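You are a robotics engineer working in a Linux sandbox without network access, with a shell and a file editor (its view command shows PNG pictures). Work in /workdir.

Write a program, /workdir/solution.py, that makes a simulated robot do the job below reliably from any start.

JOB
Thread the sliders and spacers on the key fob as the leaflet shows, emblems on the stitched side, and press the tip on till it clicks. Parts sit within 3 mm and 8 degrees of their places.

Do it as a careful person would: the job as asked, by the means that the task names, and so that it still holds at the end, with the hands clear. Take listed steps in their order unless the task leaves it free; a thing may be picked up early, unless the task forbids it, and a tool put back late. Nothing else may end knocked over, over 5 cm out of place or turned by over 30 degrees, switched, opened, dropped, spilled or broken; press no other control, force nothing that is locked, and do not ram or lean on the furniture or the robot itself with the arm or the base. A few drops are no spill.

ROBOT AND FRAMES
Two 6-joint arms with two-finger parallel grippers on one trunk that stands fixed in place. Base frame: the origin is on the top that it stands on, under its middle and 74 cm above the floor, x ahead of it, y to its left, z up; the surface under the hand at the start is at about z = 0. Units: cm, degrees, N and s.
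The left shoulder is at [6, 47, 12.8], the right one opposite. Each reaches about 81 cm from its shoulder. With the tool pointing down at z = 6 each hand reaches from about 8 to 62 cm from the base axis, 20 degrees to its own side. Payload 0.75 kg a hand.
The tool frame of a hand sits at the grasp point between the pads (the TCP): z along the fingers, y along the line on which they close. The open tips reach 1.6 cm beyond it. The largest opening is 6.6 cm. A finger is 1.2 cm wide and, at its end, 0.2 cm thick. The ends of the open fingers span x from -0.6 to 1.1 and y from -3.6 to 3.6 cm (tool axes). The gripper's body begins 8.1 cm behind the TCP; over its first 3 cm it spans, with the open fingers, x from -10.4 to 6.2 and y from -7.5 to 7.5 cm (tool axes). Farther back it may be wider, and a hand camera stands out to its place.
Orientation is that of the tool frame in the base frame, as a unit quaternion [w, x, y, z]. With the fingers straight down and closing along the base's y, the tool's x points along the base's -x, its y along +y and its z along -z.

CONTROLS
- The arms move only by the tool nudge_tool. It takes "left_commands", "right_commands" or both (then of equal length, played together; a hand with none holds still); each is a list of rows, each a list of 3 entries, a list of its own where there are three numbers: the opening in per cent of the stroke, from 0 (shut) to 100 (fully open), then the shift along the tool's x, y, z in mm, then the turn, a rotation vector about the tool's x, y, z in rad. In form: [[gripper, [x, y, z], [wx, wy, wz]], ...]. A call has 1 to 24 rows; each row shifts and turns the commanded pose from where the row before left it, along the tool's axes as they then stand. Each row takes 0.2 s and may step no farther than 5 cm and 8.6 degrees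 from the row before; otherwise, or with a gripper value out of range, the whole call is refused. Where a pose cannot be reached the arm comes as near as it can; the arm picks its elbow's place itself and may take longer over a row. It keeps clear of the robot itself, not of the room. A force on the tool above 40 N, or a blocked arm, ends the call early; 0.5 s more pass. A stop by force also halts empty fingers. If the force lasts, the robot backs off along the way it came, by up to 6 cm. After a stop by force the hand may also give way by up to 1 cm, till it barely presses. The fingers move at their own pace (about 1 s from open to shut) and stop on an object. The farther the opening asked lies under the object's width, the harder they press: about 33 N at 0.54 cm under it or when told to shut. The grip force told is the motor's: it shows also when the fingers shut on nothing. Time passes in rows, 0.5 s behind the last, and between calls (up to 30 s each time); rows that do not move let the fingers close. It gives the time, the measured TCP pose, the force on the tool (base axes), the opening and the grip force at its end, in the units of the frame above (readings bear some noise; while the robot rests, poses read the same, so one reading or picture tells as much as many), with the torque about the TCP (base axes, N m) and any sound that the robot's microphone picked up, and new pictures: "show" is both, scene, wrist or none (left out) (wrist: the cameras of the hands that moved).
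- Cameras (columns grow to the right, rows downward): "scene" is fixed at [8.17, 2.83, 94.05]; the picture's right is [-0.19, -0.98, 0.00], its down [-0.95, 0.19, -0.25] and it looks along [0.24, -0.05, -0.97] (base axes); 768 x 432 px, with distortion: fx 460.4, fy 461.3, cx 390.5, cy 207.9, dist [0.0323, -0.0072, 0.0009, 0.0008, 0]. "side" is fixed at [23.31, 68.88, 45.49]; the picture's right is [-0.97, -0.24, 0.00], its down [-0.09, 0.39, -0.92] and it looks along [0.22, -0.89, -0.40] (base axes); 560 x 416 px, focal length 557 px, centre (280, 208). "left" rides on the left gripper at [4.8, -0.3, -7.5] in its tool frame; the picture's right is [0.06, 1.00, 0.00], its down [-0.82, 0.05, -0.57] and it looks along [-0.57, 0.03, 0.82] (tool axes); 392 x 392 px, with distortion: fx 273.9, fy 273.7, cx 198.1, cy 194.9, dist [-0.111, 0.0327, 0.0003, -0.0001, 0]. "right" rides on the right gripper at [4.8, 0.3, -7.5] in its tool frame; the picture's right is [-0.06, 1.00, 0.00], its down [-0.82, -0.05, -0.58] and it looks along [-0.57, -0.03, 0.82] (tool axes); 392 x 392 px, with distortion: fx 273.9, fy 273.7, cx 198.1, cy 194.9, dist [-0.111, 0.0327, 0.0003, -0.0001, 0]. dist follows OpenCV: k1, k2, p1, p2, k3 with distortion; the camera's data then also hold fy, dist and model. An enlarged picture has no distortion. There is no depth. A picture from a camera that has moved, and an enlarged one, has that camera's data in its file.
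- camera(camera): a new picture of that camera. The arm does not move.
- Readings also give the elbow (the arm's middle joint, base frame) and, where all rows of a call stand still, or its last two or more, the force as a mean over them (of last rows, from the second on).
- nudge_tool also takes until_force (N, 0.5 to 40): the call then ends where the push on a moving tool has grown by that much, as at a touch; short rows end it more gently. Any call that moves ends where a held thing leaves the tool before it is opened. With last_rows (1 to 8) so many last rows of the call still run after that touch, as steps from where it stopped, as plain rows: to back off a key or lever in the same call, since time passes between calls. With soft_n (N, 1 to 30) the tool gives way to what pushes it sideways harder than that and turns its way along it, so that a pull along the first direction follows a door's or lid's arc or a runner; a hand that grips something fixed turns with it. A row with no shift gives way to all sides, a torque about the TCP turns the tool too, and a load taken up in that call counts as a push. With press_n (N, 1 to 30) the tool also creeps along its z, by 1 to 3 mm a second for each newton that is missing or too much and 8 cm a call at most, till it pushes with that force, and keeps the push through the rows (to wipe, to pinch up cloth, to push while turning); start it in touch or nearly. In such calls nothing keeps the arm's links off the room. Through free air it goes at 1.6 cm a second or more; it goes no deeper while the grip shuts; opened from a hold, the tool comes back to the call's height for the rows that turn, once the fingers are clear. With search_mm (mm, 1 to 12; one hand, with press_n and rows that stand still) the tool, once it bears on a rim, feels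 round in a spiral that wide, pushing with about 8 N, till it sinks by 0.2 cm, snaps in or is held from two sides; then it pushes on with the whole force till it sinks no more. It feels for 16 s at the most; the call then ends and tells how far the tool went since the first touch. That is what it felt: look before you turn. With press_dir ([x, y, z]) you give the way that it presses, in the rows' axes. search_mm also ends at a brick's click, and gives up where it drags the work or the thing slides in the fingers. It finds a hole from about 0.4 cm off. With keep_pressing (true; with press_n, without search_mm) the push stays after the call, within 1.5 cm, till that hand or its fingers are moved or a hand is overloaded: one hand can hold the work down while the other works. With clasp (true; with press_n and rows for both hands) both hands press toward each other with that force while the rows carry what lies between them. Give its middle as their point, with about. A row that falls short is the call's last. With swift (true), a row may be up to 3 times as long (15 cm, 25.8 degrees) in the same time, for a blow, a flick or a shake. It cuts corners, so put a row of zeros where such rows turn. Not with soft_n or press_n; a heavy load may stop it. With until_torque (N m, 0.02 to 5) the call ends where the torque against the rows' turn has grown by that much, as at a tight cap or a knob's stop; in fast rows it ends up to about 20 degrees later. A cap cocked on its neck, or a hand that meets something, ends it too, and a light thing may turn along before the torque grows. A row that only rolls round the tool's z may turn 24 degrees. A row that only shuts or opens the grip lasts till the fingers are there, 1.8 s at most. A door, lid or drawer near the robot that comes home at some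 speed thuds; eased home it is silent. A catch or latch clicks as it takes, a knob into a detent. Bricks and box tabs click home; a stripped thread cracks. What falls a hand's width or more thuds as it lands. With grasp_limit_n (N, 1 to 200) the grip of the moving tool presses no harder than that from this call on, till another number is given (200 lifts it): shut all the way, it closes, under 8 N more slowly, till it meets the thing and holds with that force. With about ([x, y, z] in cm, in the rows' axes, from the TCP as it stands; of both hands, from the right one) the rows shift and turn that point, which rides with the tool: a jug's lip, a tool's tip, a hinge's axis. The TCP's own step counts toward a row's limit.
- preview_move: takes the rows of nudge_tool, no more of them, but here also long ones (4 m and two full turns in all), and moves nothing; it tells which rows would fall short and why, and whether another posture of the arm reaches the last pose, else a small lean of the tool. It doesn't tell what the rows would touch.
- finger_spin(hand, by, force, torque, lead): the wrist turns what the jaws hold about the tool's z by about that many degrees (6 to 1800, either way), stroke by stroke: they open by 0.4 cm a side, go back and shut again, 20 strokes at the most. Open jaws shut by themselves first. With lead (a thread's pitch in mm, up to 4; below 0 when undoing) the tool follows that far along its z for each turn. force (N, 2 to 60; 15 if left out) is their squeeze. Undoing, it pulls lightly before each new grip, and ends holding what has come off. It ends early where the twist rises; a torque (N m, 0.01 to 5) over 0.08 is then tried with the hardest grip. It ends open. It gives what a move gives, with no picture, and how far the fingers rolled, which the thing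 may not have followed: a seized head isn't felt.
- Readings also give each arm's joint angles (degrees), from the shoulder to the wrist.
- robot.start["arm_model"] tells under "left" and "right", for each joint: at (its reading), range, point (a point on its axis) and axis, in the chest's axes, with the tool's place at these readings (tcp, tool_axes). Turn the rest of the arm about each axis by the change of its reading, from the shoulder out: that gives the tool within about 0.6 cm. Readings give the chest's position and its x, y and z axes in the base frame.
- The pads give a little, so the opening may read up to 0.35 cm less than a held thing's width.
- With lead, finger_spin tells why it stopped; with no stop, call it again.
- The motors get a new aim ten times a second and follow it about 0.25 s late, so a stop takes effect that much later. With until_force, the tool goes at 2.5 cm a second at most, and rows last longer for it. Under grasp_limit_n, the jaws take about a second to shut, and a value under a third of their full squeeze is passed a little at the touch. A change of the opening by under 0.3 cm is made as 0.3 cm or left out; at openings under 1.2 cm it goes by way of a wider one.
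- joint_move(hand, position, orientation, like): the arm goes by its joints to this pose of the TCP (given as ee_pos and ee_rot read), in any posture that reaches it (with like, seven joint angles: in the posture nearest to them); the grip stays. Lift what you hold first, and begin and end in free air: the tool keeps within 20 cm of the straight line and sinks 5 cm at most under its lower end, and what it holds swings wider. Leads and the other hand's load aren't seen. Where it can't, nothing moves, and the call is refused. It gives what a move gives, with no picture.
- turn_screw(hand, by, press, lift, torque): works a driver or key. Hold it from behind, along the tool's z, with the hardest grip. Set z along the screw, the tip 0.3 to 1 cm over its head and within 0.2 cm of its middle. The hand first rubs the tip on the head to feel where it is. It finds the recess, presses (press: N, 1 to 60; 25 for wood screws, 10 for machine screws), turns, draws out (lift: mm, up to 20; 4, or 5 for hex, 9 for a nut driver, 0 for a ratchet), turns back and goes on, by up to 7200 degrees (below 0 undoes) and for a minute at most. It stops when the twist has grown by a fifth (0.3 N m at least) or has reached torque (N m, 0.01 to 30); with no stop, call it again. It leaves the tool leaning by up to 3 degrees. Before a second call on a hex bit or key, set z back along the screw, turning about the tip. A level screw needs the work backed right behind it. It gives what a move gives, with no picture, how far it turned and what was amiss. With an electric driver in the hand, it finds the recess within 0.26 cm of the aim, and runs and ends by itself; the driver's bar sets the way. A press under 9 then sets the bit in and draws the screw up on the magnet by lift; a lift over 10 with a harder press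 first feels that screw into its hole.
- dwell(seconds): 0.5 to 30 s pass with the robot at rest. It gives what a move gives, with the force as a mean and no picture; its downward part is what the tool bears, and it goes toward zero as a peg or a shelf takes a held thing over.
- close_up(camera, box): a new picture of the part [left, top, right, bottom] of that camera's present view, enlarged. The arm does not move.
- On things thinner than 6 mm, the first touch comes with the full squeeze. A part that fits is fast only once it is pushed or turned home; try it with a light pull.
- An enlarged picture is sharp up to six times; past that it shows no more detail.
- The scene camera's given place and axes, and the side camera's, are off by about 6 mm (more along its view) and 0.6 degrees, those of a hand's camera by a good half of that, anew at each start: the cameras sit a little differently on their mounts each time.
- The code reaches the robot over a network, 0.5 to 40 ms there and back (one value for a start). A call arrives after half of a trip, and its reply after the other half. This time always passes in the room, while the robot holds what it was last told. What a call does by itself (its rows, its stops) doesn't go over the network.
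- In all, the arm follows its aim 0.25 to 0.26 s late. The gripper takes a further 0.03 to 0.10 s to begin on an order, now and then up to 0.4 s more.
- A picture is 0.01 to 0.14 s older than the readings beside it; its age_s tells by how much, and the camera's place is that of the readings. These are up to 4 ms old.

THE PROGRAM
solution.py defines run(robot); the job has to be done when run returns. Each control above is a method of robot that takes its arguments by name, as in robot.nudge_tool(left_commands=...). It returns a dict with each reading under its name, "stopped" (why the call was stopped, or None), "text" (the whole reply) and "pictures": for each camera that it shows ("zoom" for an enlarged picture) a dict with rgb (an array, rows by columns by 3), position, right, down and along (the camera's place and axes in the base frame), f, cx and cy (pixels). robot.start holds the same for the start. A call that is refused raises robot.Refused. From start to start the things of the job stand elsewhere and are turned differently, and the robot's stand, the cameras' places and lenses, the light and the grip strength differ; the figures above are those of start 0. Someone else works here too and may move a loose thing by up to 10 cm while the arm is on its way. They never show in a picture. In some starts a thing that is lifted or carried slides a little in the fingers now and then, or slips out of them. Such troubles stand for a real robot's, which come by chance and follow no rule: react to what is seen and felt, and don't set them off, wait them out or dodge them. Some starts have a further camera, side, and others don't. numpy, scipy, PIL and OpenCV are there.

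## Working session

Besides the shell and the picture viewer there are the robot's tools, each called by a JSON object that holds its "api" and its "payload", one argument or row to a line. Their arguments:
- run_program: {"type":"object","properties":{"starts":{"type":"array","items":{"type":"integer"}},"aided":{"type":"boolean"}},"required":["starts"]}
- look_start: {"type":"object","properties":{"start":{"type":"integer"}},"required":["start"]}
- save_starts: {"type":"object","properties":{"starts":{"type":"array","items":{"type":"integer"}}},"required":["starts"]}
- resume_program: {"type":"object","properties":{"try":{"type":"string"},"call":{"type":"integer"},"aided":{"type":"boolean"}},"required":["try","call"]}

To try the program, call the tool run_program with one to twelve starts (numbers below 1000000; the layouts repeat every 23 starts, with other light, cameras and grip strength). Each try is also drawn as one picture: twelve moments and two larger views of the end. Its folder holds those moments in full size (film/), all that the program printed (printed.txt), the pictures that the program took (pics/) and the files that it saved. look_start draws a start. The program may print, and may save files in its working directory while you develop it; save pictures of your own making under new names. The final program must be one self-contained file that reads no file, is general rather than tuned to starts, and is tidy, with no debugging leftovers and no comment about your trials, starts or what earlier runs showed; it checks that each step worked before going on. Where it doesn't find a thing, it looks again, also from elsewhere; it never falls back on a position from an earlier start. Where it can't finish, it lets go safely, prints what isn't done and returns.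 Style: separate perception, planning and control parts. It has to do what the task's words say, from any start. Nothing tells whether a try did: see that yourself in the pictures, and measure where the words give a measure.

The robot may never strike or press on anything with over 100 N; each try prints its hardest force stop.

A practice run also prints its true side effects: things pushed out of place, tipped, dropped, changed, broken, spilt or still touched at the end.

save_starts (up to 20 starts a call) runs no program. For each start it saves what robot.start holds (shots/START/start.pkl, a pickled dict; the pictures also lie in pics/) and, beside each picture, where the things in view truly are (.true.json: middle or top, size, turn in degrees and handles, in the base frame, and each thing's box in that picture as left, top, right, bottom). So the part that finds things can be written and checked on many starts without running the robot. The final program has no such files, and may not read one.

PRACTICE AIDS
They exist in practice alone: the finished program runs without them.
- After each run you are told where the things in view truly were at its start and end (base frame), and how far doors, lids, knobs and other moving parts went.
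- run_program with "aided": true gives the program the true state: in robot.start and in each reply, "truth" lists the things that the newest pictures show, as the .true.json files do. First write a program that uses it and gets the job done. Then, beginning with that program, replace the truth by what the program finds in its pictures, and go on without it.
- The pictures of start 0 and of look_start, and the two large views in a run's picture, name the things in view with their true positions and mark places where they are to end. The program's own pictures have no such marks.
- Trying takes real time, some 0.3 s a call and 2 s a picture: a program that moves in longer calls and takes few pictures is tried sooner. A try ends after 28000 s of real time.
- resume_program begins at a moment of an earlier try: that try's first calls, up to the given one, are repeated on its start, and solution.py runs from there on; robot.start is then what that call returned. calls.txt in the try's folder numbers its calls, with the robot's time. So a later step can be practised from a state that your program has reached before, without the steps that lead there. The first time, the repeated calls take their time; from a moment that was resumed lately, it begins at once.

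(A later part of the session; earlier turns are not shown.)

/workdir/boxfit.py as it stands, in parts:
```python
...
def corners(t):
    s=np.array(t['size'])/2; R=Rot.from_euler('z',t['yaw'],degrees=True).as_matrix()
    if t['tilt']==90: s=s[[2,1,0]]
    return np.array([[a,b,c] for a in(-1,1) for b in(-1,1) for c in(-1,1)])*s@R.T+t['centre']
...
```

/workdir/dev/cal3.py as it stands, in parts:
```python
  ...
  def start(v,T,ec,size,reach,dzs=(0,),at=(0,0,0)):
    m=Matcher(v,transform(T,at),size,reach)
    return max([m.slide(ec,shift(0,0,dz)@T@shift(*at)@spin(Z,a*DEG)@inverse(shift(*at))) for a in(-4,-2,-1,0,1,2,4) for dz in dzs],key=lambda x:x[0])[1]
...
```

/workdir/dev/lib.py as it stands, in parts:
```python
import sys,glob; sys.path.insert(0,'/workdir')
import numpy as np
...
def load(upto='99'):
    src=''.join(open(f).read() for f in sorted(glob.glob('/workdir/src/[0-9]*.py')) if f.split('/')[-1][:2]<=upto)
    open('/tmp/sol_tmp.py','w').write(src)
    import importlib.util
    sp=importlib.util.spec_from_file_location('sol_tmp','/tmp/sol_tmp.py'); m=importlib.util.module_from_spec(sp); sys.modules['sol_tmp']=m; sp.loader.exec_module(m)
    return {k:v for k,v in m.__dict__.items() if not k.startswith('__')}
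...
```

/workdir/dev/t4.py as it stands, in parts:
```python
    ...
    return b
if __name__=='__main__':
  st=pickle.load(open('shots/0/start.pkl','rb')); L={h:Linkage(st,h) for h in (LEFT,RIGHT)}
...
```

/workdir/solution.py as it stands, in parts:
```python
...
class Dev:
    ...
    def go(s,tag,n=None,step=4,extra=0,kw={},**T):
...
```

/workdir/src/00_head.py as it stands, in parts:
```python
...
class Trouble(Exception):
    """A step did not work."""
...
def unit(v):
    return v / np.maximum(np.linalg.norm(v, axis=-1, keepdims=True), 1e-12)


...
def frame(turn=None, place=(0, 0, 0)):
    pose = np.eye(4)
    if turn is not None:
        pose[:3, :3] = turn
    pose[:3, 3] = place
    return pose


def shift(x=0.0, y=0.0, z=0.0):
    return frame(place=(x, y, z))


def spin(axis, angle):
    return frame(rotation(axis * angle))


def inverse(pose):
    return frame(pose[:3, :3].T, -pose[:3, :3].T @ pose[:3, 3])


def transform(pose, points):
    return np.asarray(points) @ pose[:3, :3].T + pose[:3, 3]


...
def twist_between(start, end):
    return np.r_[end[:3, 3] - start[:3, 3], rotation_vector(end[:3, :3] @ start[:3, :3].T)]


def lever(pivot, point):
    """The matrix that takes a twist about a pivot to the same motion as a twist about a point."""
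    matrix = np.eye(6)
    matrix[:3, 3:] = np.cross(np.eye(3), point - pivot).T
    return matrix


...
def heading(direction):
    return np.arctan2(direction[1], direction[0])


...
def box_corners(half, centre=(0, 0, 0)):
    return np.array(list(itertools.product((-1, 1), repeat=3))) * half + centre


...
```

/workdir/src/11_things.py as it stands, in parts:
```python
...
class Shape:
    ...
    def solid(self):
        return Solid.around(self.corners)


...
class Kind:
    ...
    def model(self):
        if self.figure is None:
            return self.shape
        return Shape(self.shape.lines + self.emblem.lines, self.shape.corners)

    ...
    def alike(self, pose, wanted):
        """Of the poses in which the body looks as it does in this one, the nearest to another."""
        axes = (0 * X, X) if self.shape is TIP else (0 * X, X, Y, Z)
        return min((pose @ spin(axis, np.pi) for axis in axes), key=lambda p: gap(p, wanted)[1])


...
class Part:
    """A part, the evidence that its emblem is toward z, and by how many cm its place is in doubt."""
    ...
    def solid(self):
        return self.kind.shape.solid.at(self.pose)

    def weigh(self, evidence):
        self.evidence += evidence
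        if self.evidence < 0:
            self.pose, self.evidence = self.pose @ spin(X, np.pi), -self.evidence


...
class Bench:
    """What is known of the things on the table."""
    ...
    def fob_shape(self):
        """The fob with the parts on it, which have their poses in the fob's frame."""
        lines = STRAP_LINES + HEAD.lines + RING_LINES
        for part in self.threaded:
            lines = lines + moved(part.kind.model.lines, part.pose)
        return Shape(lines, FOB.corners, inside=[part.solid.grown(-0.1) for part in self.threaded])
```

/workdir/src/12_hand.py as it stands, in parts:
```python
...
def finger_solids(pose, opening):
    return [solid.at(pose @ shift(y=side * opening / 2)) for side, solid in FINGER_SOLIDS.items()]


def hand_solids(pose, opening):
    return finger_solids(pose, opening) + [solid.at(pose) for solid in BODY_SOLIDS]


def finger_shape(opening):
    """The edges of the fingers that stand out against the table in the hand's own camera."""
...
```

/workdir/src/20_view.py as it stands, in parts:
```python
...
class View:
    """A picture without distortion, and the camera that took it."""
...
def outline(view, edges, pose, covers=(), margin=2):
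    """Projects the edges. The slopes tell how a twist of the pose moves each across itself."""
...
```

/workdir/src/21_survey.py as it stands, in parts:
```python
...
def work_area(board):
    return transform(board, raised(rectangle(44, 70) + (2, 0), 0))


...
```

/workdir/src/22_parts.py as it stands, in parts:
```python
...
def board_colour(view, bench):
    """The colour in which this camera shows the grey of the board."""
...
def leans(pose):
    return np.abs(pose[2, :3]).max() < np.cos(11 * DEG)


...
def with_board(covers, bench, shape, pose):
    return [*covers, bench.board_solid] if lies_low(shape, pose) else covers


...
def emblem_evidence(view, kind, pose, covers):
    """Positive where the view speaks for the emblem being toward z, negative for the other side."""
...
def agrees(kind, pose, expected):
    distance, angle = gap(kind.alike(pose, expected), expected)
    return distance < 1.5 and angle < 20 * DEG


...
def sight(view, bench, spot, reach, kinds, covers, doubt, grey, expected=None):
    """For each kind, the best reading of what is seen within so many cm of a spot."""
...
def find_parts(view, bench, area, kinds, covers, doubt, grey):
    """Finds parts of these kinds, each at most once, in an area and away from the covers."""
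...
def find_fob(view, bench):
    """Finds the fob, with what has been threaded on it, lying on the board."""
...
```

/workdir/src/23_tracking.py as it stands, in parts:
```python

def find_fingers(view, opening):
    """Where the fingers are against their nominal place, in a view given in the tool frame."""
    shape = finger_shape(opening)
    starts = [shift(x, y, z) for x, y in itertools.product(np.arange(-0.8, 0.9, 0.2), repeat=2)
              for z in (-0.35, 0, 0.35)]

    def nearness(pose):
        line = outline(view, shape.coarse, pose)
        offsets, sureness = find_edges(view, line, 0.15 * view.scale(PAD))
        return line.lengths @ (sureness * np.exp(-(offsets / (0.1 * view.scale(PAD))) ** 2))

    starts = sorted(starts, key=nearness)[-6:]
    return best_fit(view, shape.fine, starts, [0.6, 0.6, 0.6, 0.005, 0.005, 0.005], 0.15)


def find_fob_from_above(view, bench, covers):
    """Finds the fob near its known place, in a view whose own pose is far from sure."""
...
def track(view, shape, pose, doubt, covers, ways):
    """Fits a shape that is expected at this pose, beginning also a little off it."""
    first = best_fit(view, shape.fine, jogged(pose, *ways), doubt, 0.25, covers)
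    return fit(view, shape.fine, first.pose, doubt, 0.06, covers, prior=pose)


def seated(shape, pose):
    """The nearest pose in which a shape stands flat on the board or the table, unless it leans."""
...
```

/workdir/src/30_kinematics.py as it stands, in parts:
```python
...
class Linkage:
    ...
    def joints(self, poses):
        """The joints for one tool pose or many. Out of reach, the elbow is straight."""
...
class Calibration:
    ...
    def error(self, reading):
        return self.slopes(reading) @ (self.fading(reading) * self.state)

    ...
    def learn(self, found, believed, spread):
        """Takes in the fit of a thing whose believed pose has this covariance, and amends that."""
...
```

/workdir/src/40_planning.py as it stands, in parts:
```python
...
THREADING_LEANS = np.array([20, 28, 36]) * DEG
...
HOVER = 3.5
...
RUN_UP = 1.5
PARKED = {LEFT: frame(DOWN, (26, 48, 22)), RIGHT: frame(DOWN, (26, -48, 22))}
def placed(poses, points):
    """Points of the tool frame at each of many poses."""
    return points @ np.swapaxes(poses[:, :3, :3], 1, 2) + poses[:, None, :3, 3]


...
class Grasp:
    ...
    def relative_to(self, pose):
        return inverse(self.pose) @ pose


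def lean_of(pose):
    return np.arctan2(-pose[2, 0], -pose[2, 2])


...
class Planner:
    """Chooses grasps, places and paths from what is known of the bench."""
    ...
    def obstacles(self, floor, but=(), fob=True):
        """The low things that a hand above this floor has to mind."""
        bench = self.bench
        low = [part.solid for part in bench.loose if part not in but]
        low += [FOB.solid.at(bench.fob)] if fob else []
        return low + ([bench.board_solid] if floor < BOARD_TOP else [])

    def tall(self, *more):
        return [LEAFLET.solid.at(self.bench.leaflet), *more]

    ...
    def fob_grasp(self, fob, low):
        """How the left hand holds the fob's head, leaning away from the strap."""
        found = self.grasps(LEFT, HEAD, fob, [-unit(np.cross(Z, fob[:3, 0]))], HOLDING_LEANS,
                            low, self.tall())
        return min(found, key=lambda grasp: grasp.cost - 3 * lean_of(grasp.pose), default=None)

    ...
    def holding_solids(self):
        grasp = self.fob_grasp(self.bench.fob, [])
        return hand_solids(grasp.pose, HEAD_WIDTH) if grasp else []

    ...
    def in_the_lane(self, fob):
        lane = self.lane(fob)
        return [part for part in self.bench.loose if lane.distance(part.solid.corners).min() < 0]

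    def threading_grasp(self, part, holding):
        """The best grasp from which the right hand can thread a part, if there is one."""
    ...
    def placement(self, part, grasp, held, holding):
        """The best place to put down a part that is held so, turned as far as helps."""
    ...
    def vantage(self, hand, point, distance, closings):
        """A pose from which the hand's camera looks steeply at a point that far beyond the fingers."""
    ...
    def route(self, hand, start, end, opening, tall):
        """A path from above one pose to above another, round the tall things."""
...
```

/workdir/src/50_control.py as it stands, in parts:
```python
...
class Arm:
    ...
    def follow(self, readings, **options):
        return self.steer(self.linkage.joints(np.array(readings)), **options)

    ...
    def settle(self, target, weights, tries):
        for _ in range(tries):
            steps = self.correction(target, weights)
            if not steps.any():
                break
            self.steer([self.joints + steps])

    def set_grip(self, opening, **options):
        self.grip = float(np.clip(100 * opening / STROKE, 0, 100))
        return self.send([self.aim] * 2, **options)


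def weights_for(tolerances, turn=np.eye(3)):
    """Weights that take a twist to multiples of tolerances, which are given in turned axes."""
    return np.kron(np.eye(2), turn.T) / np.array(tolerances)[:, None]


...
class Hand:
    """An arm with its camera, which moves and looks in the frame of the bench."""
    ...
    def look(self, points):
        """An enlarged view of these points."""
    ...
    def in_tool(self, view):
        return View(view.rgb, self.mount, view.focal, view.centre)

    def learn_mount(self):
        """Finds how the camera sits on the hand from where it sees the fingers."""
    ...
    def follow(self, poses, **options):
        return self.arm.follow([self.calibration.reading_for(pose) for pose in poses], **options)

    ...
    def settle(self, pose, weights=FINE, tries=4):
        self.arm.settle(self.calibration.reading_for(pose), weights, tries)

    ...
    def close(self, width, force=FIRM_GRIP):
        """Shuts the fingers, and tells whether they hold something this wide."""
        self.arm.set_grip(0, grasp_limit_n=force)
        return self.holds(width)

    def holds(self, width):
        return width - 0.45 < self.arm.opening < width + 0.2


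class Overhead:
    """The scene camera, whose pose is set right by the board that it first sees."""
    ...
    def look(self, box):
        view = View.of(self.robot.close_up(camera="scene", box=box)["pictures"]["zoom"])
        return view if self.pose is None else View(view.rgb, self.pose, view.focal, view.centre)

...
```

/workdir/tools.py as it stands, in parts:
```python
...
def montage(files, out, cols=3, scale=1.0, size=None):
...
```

```bash
cd /workdir && cat > src/60_job.py <<'E'


# ======================================================================== the job

SURE = 0.25
BARE_END = 1.3


class Job:
    def __init__(self, robot):
        self.hands = {name: Hand(robot, name) for name in (LEFT, RIGHT)}
        self.overhead = Overhead(robot)
        self.bench = Bench()
        self.planner = Planner({name: hand.arm.linkage for name, hand in self.hands.items()}, self.bench)
        self.calibrated = set()
        self.fob_is_held = False

    @property
    def remaining(self):
        return LEAFLET_ORDER[len(self.bench.threaded):]

    def other(self, hand):
        return self.hands[LEFT if hand.name == RIGHT else RIGHT]

    # ---- getting about

    def travel(self, hand, pose, opening=None):
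        other = self.other(hand)
        tall = self.planner.tall(*hand_solids(other.pose, other.arm.opening))
        path = self.planner.route(hand.name, hand.pose, pose, opening or hand.arm.opening, tall)
        if gap(hand.pose, path[0])[0] > 0.5:
            hand.move(path[0], 1.2)
        if opening:
            hand.arm.grip = 100 * opening / STROKE
        hand.follow(path[1:] or path)
        hand.go(pose, ROUGH)

    def park(self, hand):
        if gap(hand.pose, PARKED[hand.name])[0] > 5:
            self.travel(hand, PARKED[hand.name])

    def use(self, name):
        """Gives a hand, with the other one out of its way."""
        hand = self.hands[name]
        if not self.fob_is_held:
            self.park(self.other(hand))
        return hand

    # ---- looking

    def survey(self):
        bench = self.bench
        for hand in self.hands.values():
            self.park(hand)
        view = self.overhead.survey(bench)
        fob = find_fob(view, bench)
        if fob.share < 0.45:
            raise Trouble("the fob is not in sight")
        bench.fob = fob.pose
        covers = [LEAFLET.solid.at(bench.leaflet), FOB.solid.at(bench.fob)]
        bench.loose = find_parts(view, bench, work_area(bench.board), self.remaining, covers,
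                                 FLAT_DOUBT, board_colour(view, bench))

    def calibrate(self, name):
        """Finds how a hand lies off its readings from a look at the fob."""
        hand, bench = self.use(name), self.bench
        across = unit(np.cross(Z, bench.fob[:3, 0]))
        middle = transform(bench.fob, FOB_LENGTH / 2 * X)
        self.travel(hand, self.planner.vantage(name, middle, 13, [across, -across]), STROKE)
        view = hand.look(FOB.solid.at(bench.fob).corners)
        found = find_fob_from_above(view, bench, hand.fingers)
        if found.share < 0.5:
            raise Trouble(f"the {name} camera does not find the fob")
        hand.calibration.learn(found, bench.fob, np.diag(RESTING) ** 2 + np.diag([0.1, 0.1, 0, 0, 0, 0.01]) ** 2)
        hand.grey = board_colour(hand.placed(view), bench)
        self.calibrated.add(name)

    def look_at(self, hand, part):
        """Looks at a loose part from close by, and tells whether it lay as it was thought to."""
        bench, kind = self.bench, part.kind
        doubt = np.hypot(hand.calibration.doubt(part.place), [part.doubt] * 2 + [0] * 4)
        reach = float(np.clip(3 * doubt[:3].max(), 1.0, 2.0))
        view = hand.look(transform(frame(hand.pose[:3, :3], part.place), box_corners(reach + 1.2)))
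        covers = hand.fingers + self.planner.obstacles(BOARD_TOP, [part])
        seen = sight(view, bench, part.place, reach, [kind], covers, 2 * doubt + [1, 1, 0, 0, 0, 0.3],
                     hand.grey, part.pose).get(kind)
        if seen is None or seen.merit < LEAST_MERIT:
            raise Trouble(f"the {kind.name} is not where it was")
        pose = kind.alike(seen.part.pose, part.pose)
        unmoved = agrees(kind, pose, part.pose) and gap(pose, part.pose)[0] < 3 * np.linalg.norm(doubt[:3])
        hiding = with_board(covers, bench, kind.shape, pose)
        found = fit(view, kind.shape.fine, pose, np.repeat([0.6, 0.15], 3), 0.1, hiding)
        if not unmoved:
            part.pose, part.evidence, part.doubt = seated(kind.shape, found.pose), 0.0, 2.0
        part.weigh(emblem_evidence(view, kind, found.pose, hiding))
        found.pose = kind.alike(found.pose, part.pose)
        spread = np.hypot(LEANING if leans(part.pose) else RESTING, [part.doubt] * 2 + [0, 0, 0, part.doubt / 2])
        part.pose = seated(kind.shape, hand.calibration.learn(found, part.pose, np.diag(spread) ** 2))
        part.doubt = 0.12
        return unmoved

    def look_in_hand(self, hand, view):
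        part = hand.part
        fingers = finger_solids(np.eye(4), hand.arm.opening)
        found = track(hand.in_tool(view), part.kind.model, hand.held, [0.4, 0.1, 0.4, 0.06, 0.15, 0.03],
                      fingers, [0.3 * X, 0.3 * Z])
        if found.share < 0.5 or not hand.holds(hand.width):
            raise Trouble(f"the {part.kind.name} is not in the hand as it should be")
        hand.held = found.pose

    def look_at_fob(self, hand, view, covers):
        bench = self.bench
        doubt = np.hypot(hand.calibration.doubt(bench.fob[:3, 3]), 0.0)
        found = track(view, bench.fob_shape(), bench.fob, 2 * doubt + [0.3, 0.3, 0.3, 0.03, 0.03, 0.03],
                      covers, [0.4 * X, 0.35 * Y])
        if found.share < 0.45:
            raise Trouble("the fob is not where it was")
        at_head = lever(transform(bench.fob, HEAD.corners.mean(axis=0)), bench.fob[:3, 3])
        spread = at_head @ np.diag([0.1, 0.1, 0.03, 0.006, 0.006, 0.015]) ** 2 @ at_head.T
        bench.fob = hand.calibration.learn(found, bench.fob, spread)

    # ---- handling

    def approach(self, grasp, part):
        """Looks at a part from above the grasp. Tells whether the grasp, moved with it, is still good."""
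        hand = self.use(grasp.hand)
        self.travel(hand, shift(z=HOVER) @ grasp.pose, grasp.opening)
        before = part.pose
        unmoved = self.look_at(hand, part)
        grasp.pose = part.pose @ inverse(part.kind.alike(before, part.pose)) @ grasp.pose
        return unmoved and part.pose[:3, 2] @ before[:3, 2] > 0

    def take(self, grasp, part):
        hand = self.hands[grasp.hand]
        hand.go(shift(z=1.5) @ grasp.pose)
        hand.go(grasp.pose)
        held = inverse(hand.pose) @ part.pose
        if not hand.close(grasp.width):
            raise Trouble(f"the {part.kind.name} was not grasped")
        held[1, 3] = 0
        hand.part, hand.held, hand.width = part, held, grasp.width
        self.bench.loose.remove(part)
        hand.move(shift(z=HOVER) @ hand.pose)

    def release(self, hand, opening):
        hand.arm.set_grip(opening)
        hand.part = None
        hand.move(shift(z=HOVER) @ hand.pose)

    def lay_out(self, move):
        part, grasp = move.part, move.grasp
        if not self.approach(grasp, part):
            return
        hand = self.hands[grasp.hand]
        self.take(grasp, part)
        self.look_in_hand(hand, hand.look(transform(hand.pose, box_corners(1.8, PAD))))
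        move = self.planner.placement(part, grasp, hand.held, self.planner.holding_solids()) or move
        self.travel(hand, shift(z=1.5) @ move.release)
        hand.go(shift(z=0.4) @ move.release)
        hand.move(shift(z=-0.1) @ move.release, 0.25)
        part.pose, part.doubt = move.rest, 0.4
        self.bench.loose.append(part)
        self.release(hand, grasp.width + 1.0)
        self.look_at(hand, part)

    def hold_fob(self):
        bench, hand = self.bench, self.use(LEFT)
        grasp = self.planner.fob_grasp(bench.fob, self.planner.obstacles(BOARD_TOP, fob=False))
        if grasp is None:
            raise Trouble("the fob's head is out of reach")
        held = grasp.relative_to(bench.fob)
        self.travel(hand, shift(z=HOVER) @ grasp.pose, grasp.opening)
        for rise in (1.5, 0):
            self.look_at_fob(hand, hand.look(FOB.solid.at(bench.fob).corners), hand.fingers)
            hand.go(shift(z=rise) @ bench.fob @ inverse(held))
        if not hand.close(HEAD_WIDTH):
            raise Trouble("the fob was not grasped")
        self.fob_is_held = True

    def free_fob(self):
        if self.fob_is_held:
            self.fob_is_held = False
            self.release(self.hands[LEFT], HEAD_WIDTH + 1.2)

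    def line_up(self, hand):
        """Looks at the held part and the strap together."""
        bench, left = self.bench, self.other(hand)
        near = box_corners((4.5, 1.8, 0.6), (1.0, 0, 0))
        view = hand.look(np.vstack([transform(bench.fob, near), transform(hand.pose, box_corners(1.5, PAD))]))
        self.look_in_hand(hand, view)
        part = hand.part.kind.shape.solid.at(hand.pose @ hand.held)
        self.look_at_fob(hand, view, [*hand.fingers, *left.fingers, part])

    def thread(self, hand):
        bench, part = self.bench, hand.part
        length = part.kind.length
        forward = frame(DOWN) @ spin(Y, -THREADING_LEANS[1])
        hand.held = part.kind.alike(hand.held, inverse(forward))

        def tool(depth, rise):
            return shift(z=rise) @ bench.fob @ shift(depth - length / 2) @ inverse(hand.held)

        self.travel(hand, tool(-RUN_UP, 1.2))
        for rise in (0.5, 0.2):
            self.line_up(hand)
            hand.go(tool(-RUN_UP, rise))
        self.line_up(hand)
        exact = weights_for([0.2, 0.035, 0.05, 0.02, 0.02, 0.02], bench.fob[:3, :3])
        hand.move(tool(-0.35, 0.1), 0.3)
        hand.settle(tool(-0.35, 0.0), exact, 6)
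        if part.kind is SILVER:
            for depth in (0.5, 1.0, 1.3, 1.6, 1.9):
                said = hand.move(tool(depth, 0), 0.2)
                if "click" in said:
                    break
            depth = 1.2
        else:
            depth = length + BARE_END
            hand.move(tool(0.6, -0.05), 0.2)
            hand.move(tool(depth, 0.0), 0.3)
        self.line_up(hand)
        place = (inverse(bench.fob) @ hand.pose @ hand.held)[0, 3]
        bench.threaded.append(Part(part.kind, shift(place)))
        for behind, ahead in zip(bench.threaded[:0:-1], bench.threaded[-2::-1]):
            ahead.pose = shift(max(ahead.place[0], behind.place[0] + (ahead.kind.length + behind.kind.length) / 2))
        self.release(hand, WIDTH + 1.0)

    # ---- the order of the work

    def step(self):
        bench, planner = self.bench, self.planner
        holding = planner.holding_solids()
        grasps = {part: planner.threading_grasp(part, holding) for part in bench.loose}
        for part in planner.in_the_lane(bench.fob) + [part for part in grasps if not grasps[part]]:
            self.free_fob()
            move = planner.move(part)
            if move is None:
                raise Trouble(f"the {part.kind.name} cannot be grasped")
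            if move.grasp.hand not in self.calibrated:
                self.calibrate(move.grasp.hand)
            return self.lay_out(move)
        for name in (RIGHT, LEFT):
            if name not in self.calibrated:
                self.calibrate(name)
        wanted = [part for part in bench.loose if part.kind is self.remaining[0]]
        if not wanted:
            raise Trouble(f"the {self.remaining[0].name} is not in sight")
        if not self.fob_is_held:
            self.hold_fob()
        part = min(wanted, key=lambda part: grasps[part].cost)
        if self.approach(grasps[part], part):
            self.take(grasps[part], part)
            self.thread(self.hands[RIGHT])

    def run(self):
        for hand in self.hands.values():
            hand.learn_mount()
        self.survey()
        while self.remaining:
            self.step()
        self.free_fob()
        for hand in self.hands.values():
            self.park(hand)


def run(robot):
    Job(robot).run()
E
python3 - <<'E'
def sub(f,a,b):
    s=open(f).read(); assert a in s,(f,a); open(f,'w').write(s.replace(a,b,1))
sub('/workdir/src/23_tracking.py','''def find_fingers(''','''RESTING = np.array([0, 0, 0.03, 0.005, 0.005, 0])
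LEANING = np.array([0, 0, 0.15, 0.1, 0.1, 0])


def find_fingers(''')
sub('/workdir/src/40_planning.py','''        return [LEAFLET.solid.at(self.bench.leaflet), *more]''','''        known = self.bench.leaflet is not None
        return [LEAFLET.solid.at(self.bench.leaflet), *more] if known else list(more)''')
E
cat > dev/tail.py <<'E'


# ---------------- dev logging
import pickle, traceback, time as _time, copy as _copy
np.set_printoptions(precision=2, suppress=True, linewidth=200)
LOG = dict(moves=[], looks=[], events=[], fits=[])
_T = dict(t=0.0, job=None, calls=0)
def P(*a):
    s = ' '.join(str(x) for x in a); LOG['events'].append((_T['t'], len(LOG['looks']), s))
    with open('events.txt', 'a') as f: f.write(f"[{_T['t']:.0f} L{len(LOG['looks'])} c{_T['calls']}] {s}\n")
class Spy:
    def __init__(s, r): s.r = r; s.start = r.start; s.Refused = r.Refused; s.truth = r.start.get('truth')
    def __getattr__(s, n):
        f = getattr(s.r, n)
        def g(**k):
            r = f(**k); _T['calls'] += 1
            if 'time' in r: _T['t'] = r['time']; s.last = r
            if r.get('truth'): s.truth = r['truth']
            if r.get('stopped'): P('STOPPED', r['stopped'])
            if 'time' in r:
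                for l in r['text'].split('\n'):
                    if any(w in l for w in ('click', 'thud', 'sound', 'heard', 'short', 'crack', 'clear')): P('TEXT', l[:200])
            return r
        return g
def _wrap(cls, name, before=None, after=None):
    f = getattr(cls, name) if isinstance(cls, type) else cls[name]
    def g(*a, **k):
        c = before(*a, **k) if before else None
        r = f(*a, **k)
        if after: after(r, c, *a, **k)
        return r
    if isinstance(cls, type): setattr(cls, name, g)
    else: cls[name] = g
def _tw(t): return f"{t[:3]} {(t[3:]/DEG).round(1)}"
def _steer0(s, path, *a, **k): return s.joints, s.linkage.joints(s.aim), s.lag.copy()
def _steer1(r, c, s, path, *a, **k):
    L = s.robot.last
    LOG['moves'].append(dict(h=s.name, t=_T['t'], q0=c[0], a0=c[1], l0=c[2], path=np.array(path), q1=s.joints, a1=s.linkage.joints(s.aim), l1=s.lag.copy(), F=L[s.name+'_force'], op=s.opening, ff=L[s.name+'_finger_force'], tag=_T.get('tag')))
_wrap(Arm, 'steer', _steer0, _steer1)
def _settle1(r, n, s, target, weights, tries):
    e = weights @ lever(s.reading[:3, 3], transform(s.reading, PAD)) @ twist_between(s.reading, target)
    if weights is not ROUGH: P('   settle', s.name[0], len(LOG['moves']) - n, 'tries', e.round(1))
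_wrap(Arm, 'settle', lambda *a: len(LOG['moves']), _settle1)
def _look1(v, c, s, *a, **k):
    LOG['looks'].append(dict(h=s.name, view=View(v.rgb, v.pose, v.focal, v.centre), reading=s.arm.reading, mount=s.mount, op=s.arm.opening, truth=s.robot.truth, bench=_copy.deepcopy(_dump_bench()), draw=[], tag=_T.get('tag'), held=s.held, cal=(s.calibration.state.copy(), s.calibration.spread.copy())))
_wrap(Hand, 'look', None, _look1)
def _dump_bench():
    b = _T['job'].bench
    return dict(board=b.board, leaflet=b.leaflet, fob=b.fob, loose=[(p.kind.name, p.pose, p.evidence, p.doubt) for p in b.loose], threaded=[(p.kind.name, p.pose) for p in b.threaded])
def _note(view, edges, found, covers):
    l = outline(view, edges, found.pose, covers); LOG['looks'][-1]['draw'].append((l.pixels[l.weights > .2], found.share))
def _track1(r, c, view, shape, pose, doubt, covers, ways):
    _note(view, shape.fine, r, covers); P('   track', round(r.share, 2), 'len', round(r.length, 1), _tw(twist_between(pose, r.pose)))
_wrap(globals(), 'track', None, _track1)
def _ff(r, c, view, op): _note(view, finger_shape(op).fine, r, ()); P('fingers', round(r.share, 2), r.pose[:3, 3])
_wrap(globals(), 'find_fingers', None, _ff)
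def _fa(r, c, view, bench, covers): _note(view, bench.fob_shape().fine, r, covers); P('fob from above', round(r.share, 2), _tw(twist_between(bench.fob, r.pose)))
_wrap(globals(), 'find_fob_from_above', None, _fa)
def _sight(r, c, view, bench, spot, reach, kinds, covers, doubt, grey, expected=None):
    if expected is None: return
    for k, s in r.items():
        _note(view, k.model.fine, Fit(s.part.pose, 0, s.share), covers)
        P('   sight', k.name, 'merit', round(s.merit, 1), 'share', round(s.share, 2), _tw(twist_between(expected, k.alike(s.part.pose, expected))), 'reach', round(reach, 1))
_wrap(globals(), 'sight', None, _sight)
_wrap(globals(), 'emblem_evidence', None, lambda r, c, v, k, *a: k.figure is not None and P('   emblem', round(r, 2)))
def _learn1(r, c, s, found, believed, spread):
    P('   learn', s.linkage.hand[0], 'moved hand', _tw(s.error(s.reading) - c), 'thing', _tw(twist_between(believed, r)), 'err', _tw(s.error(s.reading)))
_wrap(Calibration, 'learn', lambda s, *a: s.error(s.reading), _learn1)
def _tag(n):
    def b(s, *a, **k):
        _T['tag'] = n; x = []
        for q in a:
            if isinstance(q, Move): x += [q.part.kind.name, q.grasp.hand, f'{lean_of(q.grasp.pose)/DEG:.0f}>{lean_of(q.release)/DEG:.0f}', q.part.place, q.rest[:3, 3]]
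            if isinstance(q, Grasp): x += [q.hand, f'lean {lean_of(q.pose)/DEG:.0f} open {q.opening:.1f} cost {q.cost:.1f}']
            if isinstance(q, Part): x += [q.kind.name, q.place]
            if isinstance(q, str): x += [q]
        P(n.upper(), *x)
    return b
for _n in ('survey', 'calibrate', 'approach', 'take', 'release', 'lay_out', 'hold_fob', 'free_fob', 'thread', 'park'):
    if _n != 'park': _wrap(Job, _n, _tag(_n))
def _survey1(r, c, s):
    P('  fob', s.bench.fob[:3, 3], round(heading(s.bench.fob[:3, 0]) / DEG, 1), 'board', s.bench.board[:3, 3])
    for p in s.bench.loose: P('  ', p.kind.name, p.place, 'up', p.pose[2, :3].round(1), 'ev', round(p.evidence, 2))
_wrap(Job, 'survey', None, _survey1)
def _lu(r, c, s, hand, *a, **k):
    rel = inverse(s.bench.fob) @ hand.pose @ hand.held
    P('  part in fob frame', _tw(twist_between(np.eye(4), rel)), 'fob z', round(s.bench.fob[2, 3], 2), 'tilt', (s.bench.fob[2, :2] / DEG).round(1), 'F', hand.robot.last[hand.name + '_force'] if hand.name + '_force' in hand.robot.last else '')
_wrap(Job, 'line_up', None, _lu)
_wrap(Hand, 'close', None, lambda r, c, s, w, *a, **k: P('   close', round(w, 2), s.arm.opening, s.robot.last[s.name + '_finger_force']))
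def run(robot):
    robot = Spy(robot); t0 = _time.time()
    job = _T['job'] = Job(robot)
    try: job.run()
    except Exception: P(traceback.format_exc()); print(traceback.format_exc()[-400:])
    print('threaded', len(job.bench.threaded), 'sim', _T['t'], 'cpu', round(_time.process_time()), 'real', round(_time.time() - t0), 'looks', len(LOG['looks']), 'calls', _T['calls'])
    for l in LOG['looks']: v = l['view']; l['view'] = (v.rgb, v.pose, v.focal, v.centre)
    pickle.dump(LOG, open('log.pkl', 'wb'))
E
cat > build.sh <<'E'
#!/bin/sh
cd /workdir
if [ "$1" = final ]; then cat src/[0-9]*.py > solution.py; else cat src/[0-9]*.py dev/tail.py > solution.py; fi
python3 -c "import ast;ast.parse(open('/workdir/solution.py').read())" && python3 -m pyflakes solution.py 2>/dev/null | head
E
chmod +x build.sh && ./build.sh && python3 -c "
import sys; sys.path.insert(0,'/workdir'); import solution"
cat > dev/show.py <<'E'
import sys,pickle,glob,cv2,numpy as np
sys.path.insert(0,'/workdir'); from tools import montage
def log(run): return pickle.load(open(glob.glob(f'/workdir/runs/{run}*/log.pkl')[0] if '_' not in run else f'/workdir/runs/{run}/log.pkl','rb'))
def pic(l,i,px=392,over=True):
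    im=l['view'][0][...,::-1].astype(np.float32)/255; im=np.ascontiguousarray((np.clip(im/np.percentile(im,99.7),0,1)**.75*255).astype(np.uint8))
    k=px/im.shape[0]; im=cv2.resize(im,None,fx=k,fy=k,interpolation=cv2.INTER_CUBIC if k>1 else cv2.INTER_AREA)
    if over:
      for (p,s),c in zip(l['draw'],[(0,255,0),(0,255,255),(255,0,255),(255,255,0)]*3):
        for q in p[::2]: cv2.circle(im,(int(round((q[0]+.5)*k-.5)),int(round((q[1]+.5)*k-.5))),0 if px<500 else 1,c,-1)
    cv2.putText(im,f"{i} {l['h'][0]} {l['tag']} "+' '.join(f'{s:.2f}' for p,s in l['draw']),(2,12),0,.42,(255,255,0),1); return im
if __name__=='__main__':
    L=log(sys.argv[1])['looks']; idx=[]
    for a in sys.argv[2].split(','):
        idx+=list(range(int(a.split('-')[0]),int(a.split('-')[1])+1)) if '-' in a else [int(a)]
    px=int(sys.argv[3]) if len(sys.argv)>3 else 300
    montage([pic(L[i-1],i,px,len(sys.argv)<5) for i in idx if i<=len(L)],'/workdir/v/a.png',max(1,min(len(idx),1300//px)))
E
```

```text
(no output)
```

{"api": "run_program", "payload": {
  "starts": [1,7],
  "aided": true
}}

```text
start 1: the program ran to its end; ended at 273 s after 192 calls; force stops 0; side effects: slide fob is still touched; picture: runs/009_start1/film.png
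truly, at the start (base frame, cm): slider key fob middle [32.7, 3.7, 2.0], turned 90.0 degrees; blue slider middle [36.8, -13.2, 2.0], turned 38.0 degrees; brass spacer middle [49.3, -9.5, 2.0], turned 56.0 degrees; white slider middle [49.3, 19.1, 2.0], turned -88.0 degrees; brass spacer middle [42.8, -8.2, 2.0], turned -105.0 degrees; red slider middle [43.9, 6.5, 2.0], turned -70.0 degrees; brass spacer middle [32.8, 19.3, 2.0], turned 120.0 degrees; yellow slider middle [46.7, 11.1, 2.0], turned 7.0 degrees; brass spacer middle [45.3, 1.9, 2.0], turned -99.0 degrees; green slider middle [26.8, 27.6, 2.0], turned -36.0 degrees; silver strap tip middle [29.2, -14.9, 2.0], turned -90.0 degrees; key fob board middle [35.7, 2.2, 0.7], turned -90.0 degrees; key fob leaflet middle [65.8, -2.3, 13.3], turned -93.0 degrees
truly, at the end (base frame, cm): slider key fob middle [32.9, 3.6, 2.0], turned -132.0 degrees; blue slider middle [36.8, -13.2, 2.0], turned 38.0 degrees; brass spacer middle [49.3, -9.5, 2.0], turned 56.0 degrees; white slider middle [24.6, -0.4, 2.0], turned -121.0 degrees; brass spacer middle [42.8, -8.2, 2.0], turned -105.0 degrees; red slider middle [24.3, 5.7, 2.0], turned -90.0 degrees; brass spacer middle [26.6, -4.1, 2.0], turned 89.0 degrees; yellow slider middle [39.4, 1.6, 2.0], turned 59.0 degrees; brass spacer middle [45.3, 1.9, 2.0], turned -99.0 degrees; green slider middle [42.2, 5.6, 2.0], turned -92.0 degrees; silver strap tip middle [29.2, -14.9, 2.0], turned -90.0 degrees; key fob board middle [35.7, 2.2, 0.7], turned -90.0 degrees; key fob leaflet middle [65.8, -2.3, 13.3], turned -93.0 degrees
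ine 1978, in step
    if self.approach(grasps[part], part):
       ~~~~~~~~~~~~~^^^^^^^^^^^^^^^^^^^^
  File "solution.py", line 2023, in g
    r = f(*a, **k)
  File "solution.py", line 1856, in approach
    unmoved = self.look_at(hand, part)
  File "solution.py", line 1815, in look_at
    raise Trouble(f"the {kind.name} is not where it was")
<run_path>.Trouble: the blue slider is not where it was

threaded 0 sim 272.9 cpu 21 real 453 looks 22 calls 192

start 7: the program ran to its end; ended at 200 s after 140 calls; force stops 0; side effects: none; picture: runs/009_start7/film.png
truly, at the start (base frame, cm): slider key fob middle [30.8, 3.7, 2.0], turned 89.0 degrees; blue slider middle [42.8, 5.2, 2.0], turned -136.0 degrees; brass spacer middle [45.2, -1.2, 2.0], turned -62.0 degrees; white slider middle [37.8, -9.2, 2.0], turned 157.0 degrees; brass spacer middle [45.3, -16.6, 2.0], turned 123.0 degrees; red slider middle [42.3, -5.7, 2.0], turned 63.0 degrees; brass spacer middle [32.0, 17.5, 2.0], turned 94.0 degrees; yellow slider middle [36.2, 0.9, 2.0], turned -35.0 degrees; brass spacer middle [47.5, 5.3, 2.0], turned -176.0 degrees; green slider middle [34.9, 31.7, 2.0], turned -126.0 degrees; silver strap tip middle [27.0, -14.7, 2.0], turned -91.0 degrees; key fob board middle [33.8, 2.2, 0.7], turned -91.0 degrees; key fob leaflet middle [66.9, -1.0, 13.3], turned -90.0 degrees
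truly, at the end (base frame, cm): slider key fob middle [30.8, 3.7, 2.0], turned 89.0 degrees; blue slider middle [42.8, 5.2, 2.0], turned -136.0 degrees; brass spacer middle [45.2, -1.2, 2.0], turned -62.0 degrees; white slider middle [37.8, -9.2, 2.0], turned 157.0 degrees; brass spacer middle [45.3, -16.6, 2.0], turned 123.0 degrees; red slider middle [42.4, -5.7, 2.0], turned 63.0 degrees; brass spacer middle [24.7, -3.0, 2.0], turned 29.0 degrees; yellow slider middle [22.6, 1.0, 2.0], turned -63.0 degrees; brass spacer middle [24.4, -8.9, 2.0], turned 149.0 degrees; green slider middle [37.8, 3.0, 2.0], turned -120.0 degrees; silver strap tip middle [27.0, -14.7, 2.0], turned -91.0 degrees; key fob board middle [33.8, 2.2, 0.7], turned -91.0 degrees; key fob leaflet middle [66.9, -1.0, 13.3], turned -90.0 degrees
py", line 2023, in g
    r = f(*a, **k)
  File "solution.py", line 1901, in hold_fob
    self.look_at_fob(hand, hand.look(FOB.solid.at(bench.fob).corners), hand.fingers)
    ~~~~~~~~~~~~~~~~^^^^^^^^^^^^^^^^^^^^^^^^^^^^^^^^^^^^^^^^^^^^^^^^^^^^^^^^^^^^^^^^
  File "solution.py", line 1844, in look_at_fob
    raise Trouble("the fob is not where it was")
<run_path>.Trouble: the fob is not where it was

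threaded 0 sim 200.3 cpu 18 real 348 looks 17 calls 140
```

```bash
cd /workdir && cut -c1-190 runs/009_start1/events.txt | head -150; python3 dev/show.py 009_start1 1-8,19-22 300
```

```text
[1 L1 c2] fingers 1.0 [ 0.16 -0.3   0.41]
[3 L2 c4] fingers 1.0 [-0.15 -0.22  0.34]
[3 L2 c4] SURVEY
[11 L2 c19]   fob [32.04 -4.03  1.97] 89.6 board [34.96  3.35  0.7 ]
[11 L2 c19]    blue slider [ 35.97 -12.06   1.95] up [ 0. -0.  1.] ev 0.3
[11 L2 c19]    brass spacer [32.12 20.43  1.95] up [-0. -0.  1.] ev 0.0
[11 L2 c19]    white slider [48.67 20.2   1.95] up [-0. -0.  1.] ev 0.0
[11 L2 c19]    brass spacer [44.55  2.98  1.95] up [ 0. -0.  1.] ev 0.0
[11 L2 c19]    red slider [43.19  7.62  1.95] up [-0. -0.  1.] ev 0.3
[11 L2 c19]    brass spacer [48.5  -8.44  1.95] up [-0. -0.  1.] ev 0.0
[11 L2 c19]    yellow slider [46.01 12.21  1.95] up [0. 0. 1.] ev 0.3
[11 L2 c19]    brass spacer [42.01 -7.07  1.95] up [-0. -0.  1.] ev 0.0
[11 L2 c19]    green slider [26.19 28.76  1.95] up [0. 0. 1.] ev 0.0
[11 L2 c19]    silver tip [ 28.37 -13.69   1.95] up [-0. -0.  1.] ev 0.0
[11 L2 c19] FREE_FOB
[11 L2 c19] CALIBRATE left
[31 L3 c22] fob from above 0.76 [ 0.21 -0.06 -0.53] [ 0.5  2.1 -2.2]
[31 L3 c22]    learn l moved hand [-0.59  0.15  0.48] [-0.4 -0.3  2.1] thing [ 0. -0. -0.] [ 0.   0.  -0.1] err [-0.59  0.15  0.48] [-0.4 -0.3  2.1]
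[31 L3 c22] LAY_OUT brass spacer left -0>-0 [32.12 20.43  1.95] [26.18 -3.6   1.95]
[31 L3 c22] APPROACH left lean -0 open 2.2 cost 0.0 brass spacer [32.12 20.43  1.95]
[36 L4 c25]    sight brass spacer merit 8.3 share 0.96 [ 0.59 -0.52  0.28] [ 1.5 -2.7  0.7] reach 1.0
[36 L4 c25]    learn l moved hand [-0.73  0.52 -0.13] [-0.8 -1.5 -0.2] thing [ 0.03 -0.04  0.  ] [ 0.  -0.   0.6] err [-1.29  0.66  0.31] [-1.1 -1.9  1.9]
[36 L4 c25] TAKE left lean -0 open 2.2 cost 0.0 brass spacer [32.15 20.39  1.95]
[42 L4 c30]    settle l 4 tries [ 1.1  0.9  0.4 -0.3 -0.2 -0.1]
[48 L4 c35]    settle l 4 tries [ 2.   0.   1.6 -0.2 -0.2  0.1]
[49 L4 c36]    close 0.8 0.73 32.9
[51 L5 c38]    track 0.92 len 5.1 [-0.21  0.02  0.49] [-1.1 19.  -0.8]
[64 L5 c47]    settle l 4 tries [-2.2  0.9 -1.6  1.  -0.2 -0.8]
[65 L5 c48] RELEASE
[68 L6 c51]    sight brass spacer merit 7.0 share 0.98 [-0.08 -0.06  0.74] [-1.1 -5.2 -0.8] reach 1.8
[68 L6 c51]    learn l moved hand [ 0.11  0.1  -0.48] [ 0.2  2.2 -0.2] thing [-0.    0.08  0.  ] [-0.  -0.  -0.6] err [-1.09  0.64 -0.13] [-1.1  0.4  1.6]
[68 L6 c51] FREE_FOB
[68 L6 c51] LAY_OUT white slider left 0>0 [48.67 20.2   1.95] [23.7   0.41  1.95]
[68 L6 c51] APPROACH left lean 0 open 2.8 cost 0.0 white slider [48.67 20.2   1.95]
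[79 L7 c56]    sight white slider merit 7.5 share 1.0 [-0.41 -0.53  0.14] [ 2.1 -0.8  1.4] reach 2.0
[79 L7 c56]    emblem 0.16
[79 L7 c56]    learn l moved hand [ 0.36  0.5  -0.13] [-0.  -0.  -0.3] thing [-0.04 -0.05  0.  ] [ 0.  -0.   1.1] err [-0.53  1.11 -0.02] [-1.5 -0.7  1.6]
[79 L7 c56] TAKE left lean 0 open 2.8 cost 0.0 white slider [48.62 20.15  1.95]
[86 L7 c61]    settle l 4 tries [ 1.6 -1.1  2.1 -0.2 -0.6 -0. ]
[92 L7 c66]    settle l 4 tries [ 0.9 -0.3  2.2 -0.1 -0.3 -0.1]
[93 L7 c67]    close 1.4 1.29 32.9
[95 L8 c69]    track 0.85 len 10.1 [ 0.2  -0.02  0.19] [ 2.5  1.7 -0.2]
[108 L8 c78]    settle l 4 tries [ 0.6  1.4 -0.5  0.1  0.5  0.1]
[110 L8 c79] RELEASE
[113 L9 c82]    sight white slider merit 12.3 share 0.99 [0.19 0.05 0.04] [-2.4  0.4 -0. ] reach 2.0
[113 L9 c82]    emblem 0.53
[113 L9 c82]    learn l moved hand [-0.05 -0.03 -0.02] [ 0.1  0.1 -0. ] thing [0.13 0.05 0.  ] [-0.  -0.  -0.2] err [-0.84  0.75 -0.04] [-1.6  0.3  1.6]
[113 L9 c82] FREE_FOB
[113 L9 c82] LAY_OUT red slider left -0>-0 [43.19  7.62  1.95] [23.73  6.41  1.95]
[113 L9 c82] APPROACH left lean -0 open 2.8 cost 0.0 red slider [43.19  7.62  1.95]
[124 L10 c87]    sight red slider merit 12.2 share 0.98 [ 0.36 -0.06 -0.12] [ 0.9 -2.2  1.3] reach 1.5
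[124 L10 c87]    emblem 0.58
[124 L10 c87]    learn l moved hand [-0.27  0.06  0.07] [-0.1  0.4 -0.1] thing [ 0.05 -0.01 -0.  ] [ 0. -0.  1.] err [-0.99  0.9   0.08] [-1.7  0.1  1.3]
[124 L10 c87] TAKE left lean -0 open 2.8 cost 0.0 red slider [43.24  7.61  1.95]
[130 L10 c92]    settle l 4 tries [-0.4 -1.   1.  -0.4 -0.4  0.1]
[136 L10 c97]    settle l 4 tries [ 1.5 -1.9  4.8 -0.8  0.3 -0.1]
[137 L10 c98]    close 1.4 1.32 32.7
[139 L11 c100]    track 0.94 len 11.1 [0.11 0.01 0.1 ] [-1.  -2.  -0.3]
[152 L11 c109]    settle l 4 tries [-1.   1.6 -2.1  0.4 -0.5 -0. ]
[153 L11 c110] RELEASE
[156 L12 c113]    sight red slider merit 12.0 share 0.99 [ 0.06  0.15 -0.01] [-0.8 -2.6 -0. ] reach 1.6
[156 L12 c113]    emblem 0.57
[156 L12 c113]    learn l moved hand [ 0.   -0.04  0.03] [ 0.   0.2 -0. ] thing [ 0.05  0.12 -0.  ] [-0.  -0.   0.1] err [-1.07  0.69  0.09] [-1.8  0.7  1.6]
[156 L12 c113] FREE_FOB
[156 L12 c113] LAY_OUT yellow slider left -0>0 [46.01 12.21  1.95] [38.71  2.34  1.95]
[156 L12 c113] APPROACH left lean -0 open 2.8 cost 0.0 yellow slider [46.01 12.21  1.95]
[165 L13 c118]    sight yellow slider merit 11.9 share 0.99 [ 0.11 -0.45 -0.06] [-0.5 -1.1  1.3] reach 1.5
[165 L13 c118]    emblem 0.59
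[165 L13 c118]    learn l moved hand [-0.07  0.32 -0.02] [ 0.3  0.1 -0.1] thing [ 0.02 -0.07  0.  ] [ 0.  -0.   0.9] err [-0.88  1.21  0.03] [-1.4  0.   1.3]
[165 L13 c118] TAKE left lean 0 open 2.8 cost 0.0 yellow slider [46.03 12.14  1.95]
[171 L13 c123]    settle l 4 tries [-0.7 -0.3 -2.4 -0.2  0.7 -0.1]
[176 L13 c127]    settle l 3 tries [ 0.5  0.1 -0.8  0.   0.   0.3]
[177 L13 c128]    close 1.4 1.29 33.2
[179 L14 c130]    track 0.96 len 7.3 [0.06 0.01 0.07] [-1.7  1.8  0.2]
[191 L14 c138]    settle l 4 tries [-1.8  1.8  0.7 -0.3  0.5  0. ]
[192 L14 c139] RELEASE
[196 L15 c142]    sight yellow slider merit 11.8 share 0.99 [ 0.2   0.2  -0.05] [-1.6 -2.2  0.1] reach 1.3
[196 L15 c142]    emblem 0.59
[196 L15 c142]    learn l moved hand [-0.02 -0.04  0.01] [ 0.1  0.3 -0. ] thing [ 0.15  0.16 -0.  ] [-0.  -0.   0.2] err [-0.91  0.93  0.05] [-1.6  0.5  1.2]
[196 L15 c142] FREE_FOB
[196 L15 c142] LAY_OUT green slider left -0>0 [26.19 28.76  1.95] [41.22  6.32  1.95]
[196 L15 c142] APPROACH left lean -0 open 3.7 cost 0.0 green slider [26.19 28.76  1.95]
[203 L16 c147]    sight green slider merit 15.0 share 0.92 [ 0.35 -0.18 -0.03] [ 0.2 -1.5  0. ] reach 1.7
[203 L16 c147]    emblem 0.58
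[203 L16 c147]    learn l moved hand [-0.25  0.14  0.02] [0.2 0.5 0. ] thing [ 0.05 -0.03 -0.  ] [-0.  -0.  -0.2] err [-1.17  0.97  0.13] [-1.4  0.5  1.6]
[203 L16 c147] TAKE left lean 0 open 3.7 cost 0.0 green slider [26.24 28.73  1.95]
[206 L16 c149]    settle l 1 tries [ 0.8 -0.7 -0.4  0.2 -0.3  0.1]
[212 L16 c154]    settle l 4 tries [-0.1  0.8 -0.4  0.2 -0.1  0.2]
[213 L16 c155]    close 2.3 2.21 33.2
[215 L17 c157]    track 0.96 len 11.9 [0.08 0.01 0.03] [-0.9 -0.2  0.3]
[221 L17 c160]    settle l 0 tries [ 0.1 -0.4 -0.4 -0.2  0.  -0.2]
[223 L17 c161] RELEASE
[226 L18 c164]    sight green slider merit 15.0 share 0.94 [ 0.27 -0.03 -0.08] [ 0.1 -0.5 -1. ] reach 1.7
[226 L18 c164]    emblem 0.59
[226 L18 c164]    learn l moved hand [-0.06  0.01  0.08] [0. 0. 0.] thing [ 0.21 -0.03 -0.  ] [ 0.  -0.  -1.1] err [-0.95  0.96  0.11] [-1.6  0.6  1.3]
[226 L18 c164] CALIBRATE right
[242 L19 c173] fob from above 0.7 [-0.89 -0.85 -2.02] [ 3.3  1.8 -3.9]
[242 L19 c173]    learn r moved hand [0.01 1.55 1.52] [-2.7 -1.1  3.8] thing [-0.   -0.01 -0.  ] [ 0.   0.  -0.1] err [0.01 1.55 1.52] [-2.7 -1.1  3.8]
[242 L19 c173] HOLD_FOB
[255 L20 c178]    track 0.5 len 21.9 [-0.32 -0.15 -0.36] [ 1.1 -0.3  0.4]
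[255 L20 c178]    learn l moved hand [0.36 0.22 0.09] [-1.  -0.1 -0.1] thing [ 0.03 -0.03 -0.03] [ 0.1 -0.   0.3] err [-0.18  1.55  0.26] [-1.3 -0.5  2.9]
[260 L20 c182]    settle l 3 tries [ 0.2  0.1 -0.5  0.8 -0.6  0.2]
[260 L21 c183]    track 0.72 len 22.3 [-0.5  -0.17 -0.1 ] [-0.1 -0.6 -0.2]
[260 L21 c183]    learn l moved hand [0.29 0.11 0.11] [0.1 0.4 0.2] thing [-0.18 -0.03 -0.01] [ 0.  -0.  -0.1] err [0.12 1.68 0.33] [-1.  -0.1  3.2]
[267 L21 c188]    settle l 4 tries [-1.1 -1.4 -0.   0.1 -0.1 -0.3]
[268 L21 c189]    close 2.2 2.18 32.6
[268 L21 c189] APPROACH right lean 28 open 3.7 cost 0.3 blue slider [ 35.97 -12.06   1.95]
[273 L22 c192]    sight blue slider merit -0.1 share 0.41 [0.19 0.83 0.69] [ -0.4   4.2 -83.4] reach 1.0
[273 L22 c192] Traceback (most recent call last):
  File "solution.py", line 2087, in run
    try: job.run()
         ~~~~~~~^^
  File "solution.py", line 1987, in run
    self.step()
    ~~~~~~~~~^^
  File "solution.py", line 1978, in step
    if self.approach(grasps[part], part):
       ~~~~~~~~~~~~~^^^^^^^^^^^^^^^^^^^^
  File "solution.py", line 2023, in g
    r = f(*a, **k)
  File "solution.py", line 1856, in approach
    unmoved = self.look_at(hand, part)
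  File "solution.py", line 1815, in look_at
    raise Trouble(f"the {kind.name} is not where it was")
<run_path>.Trouble: the blue slider is not where it was
```

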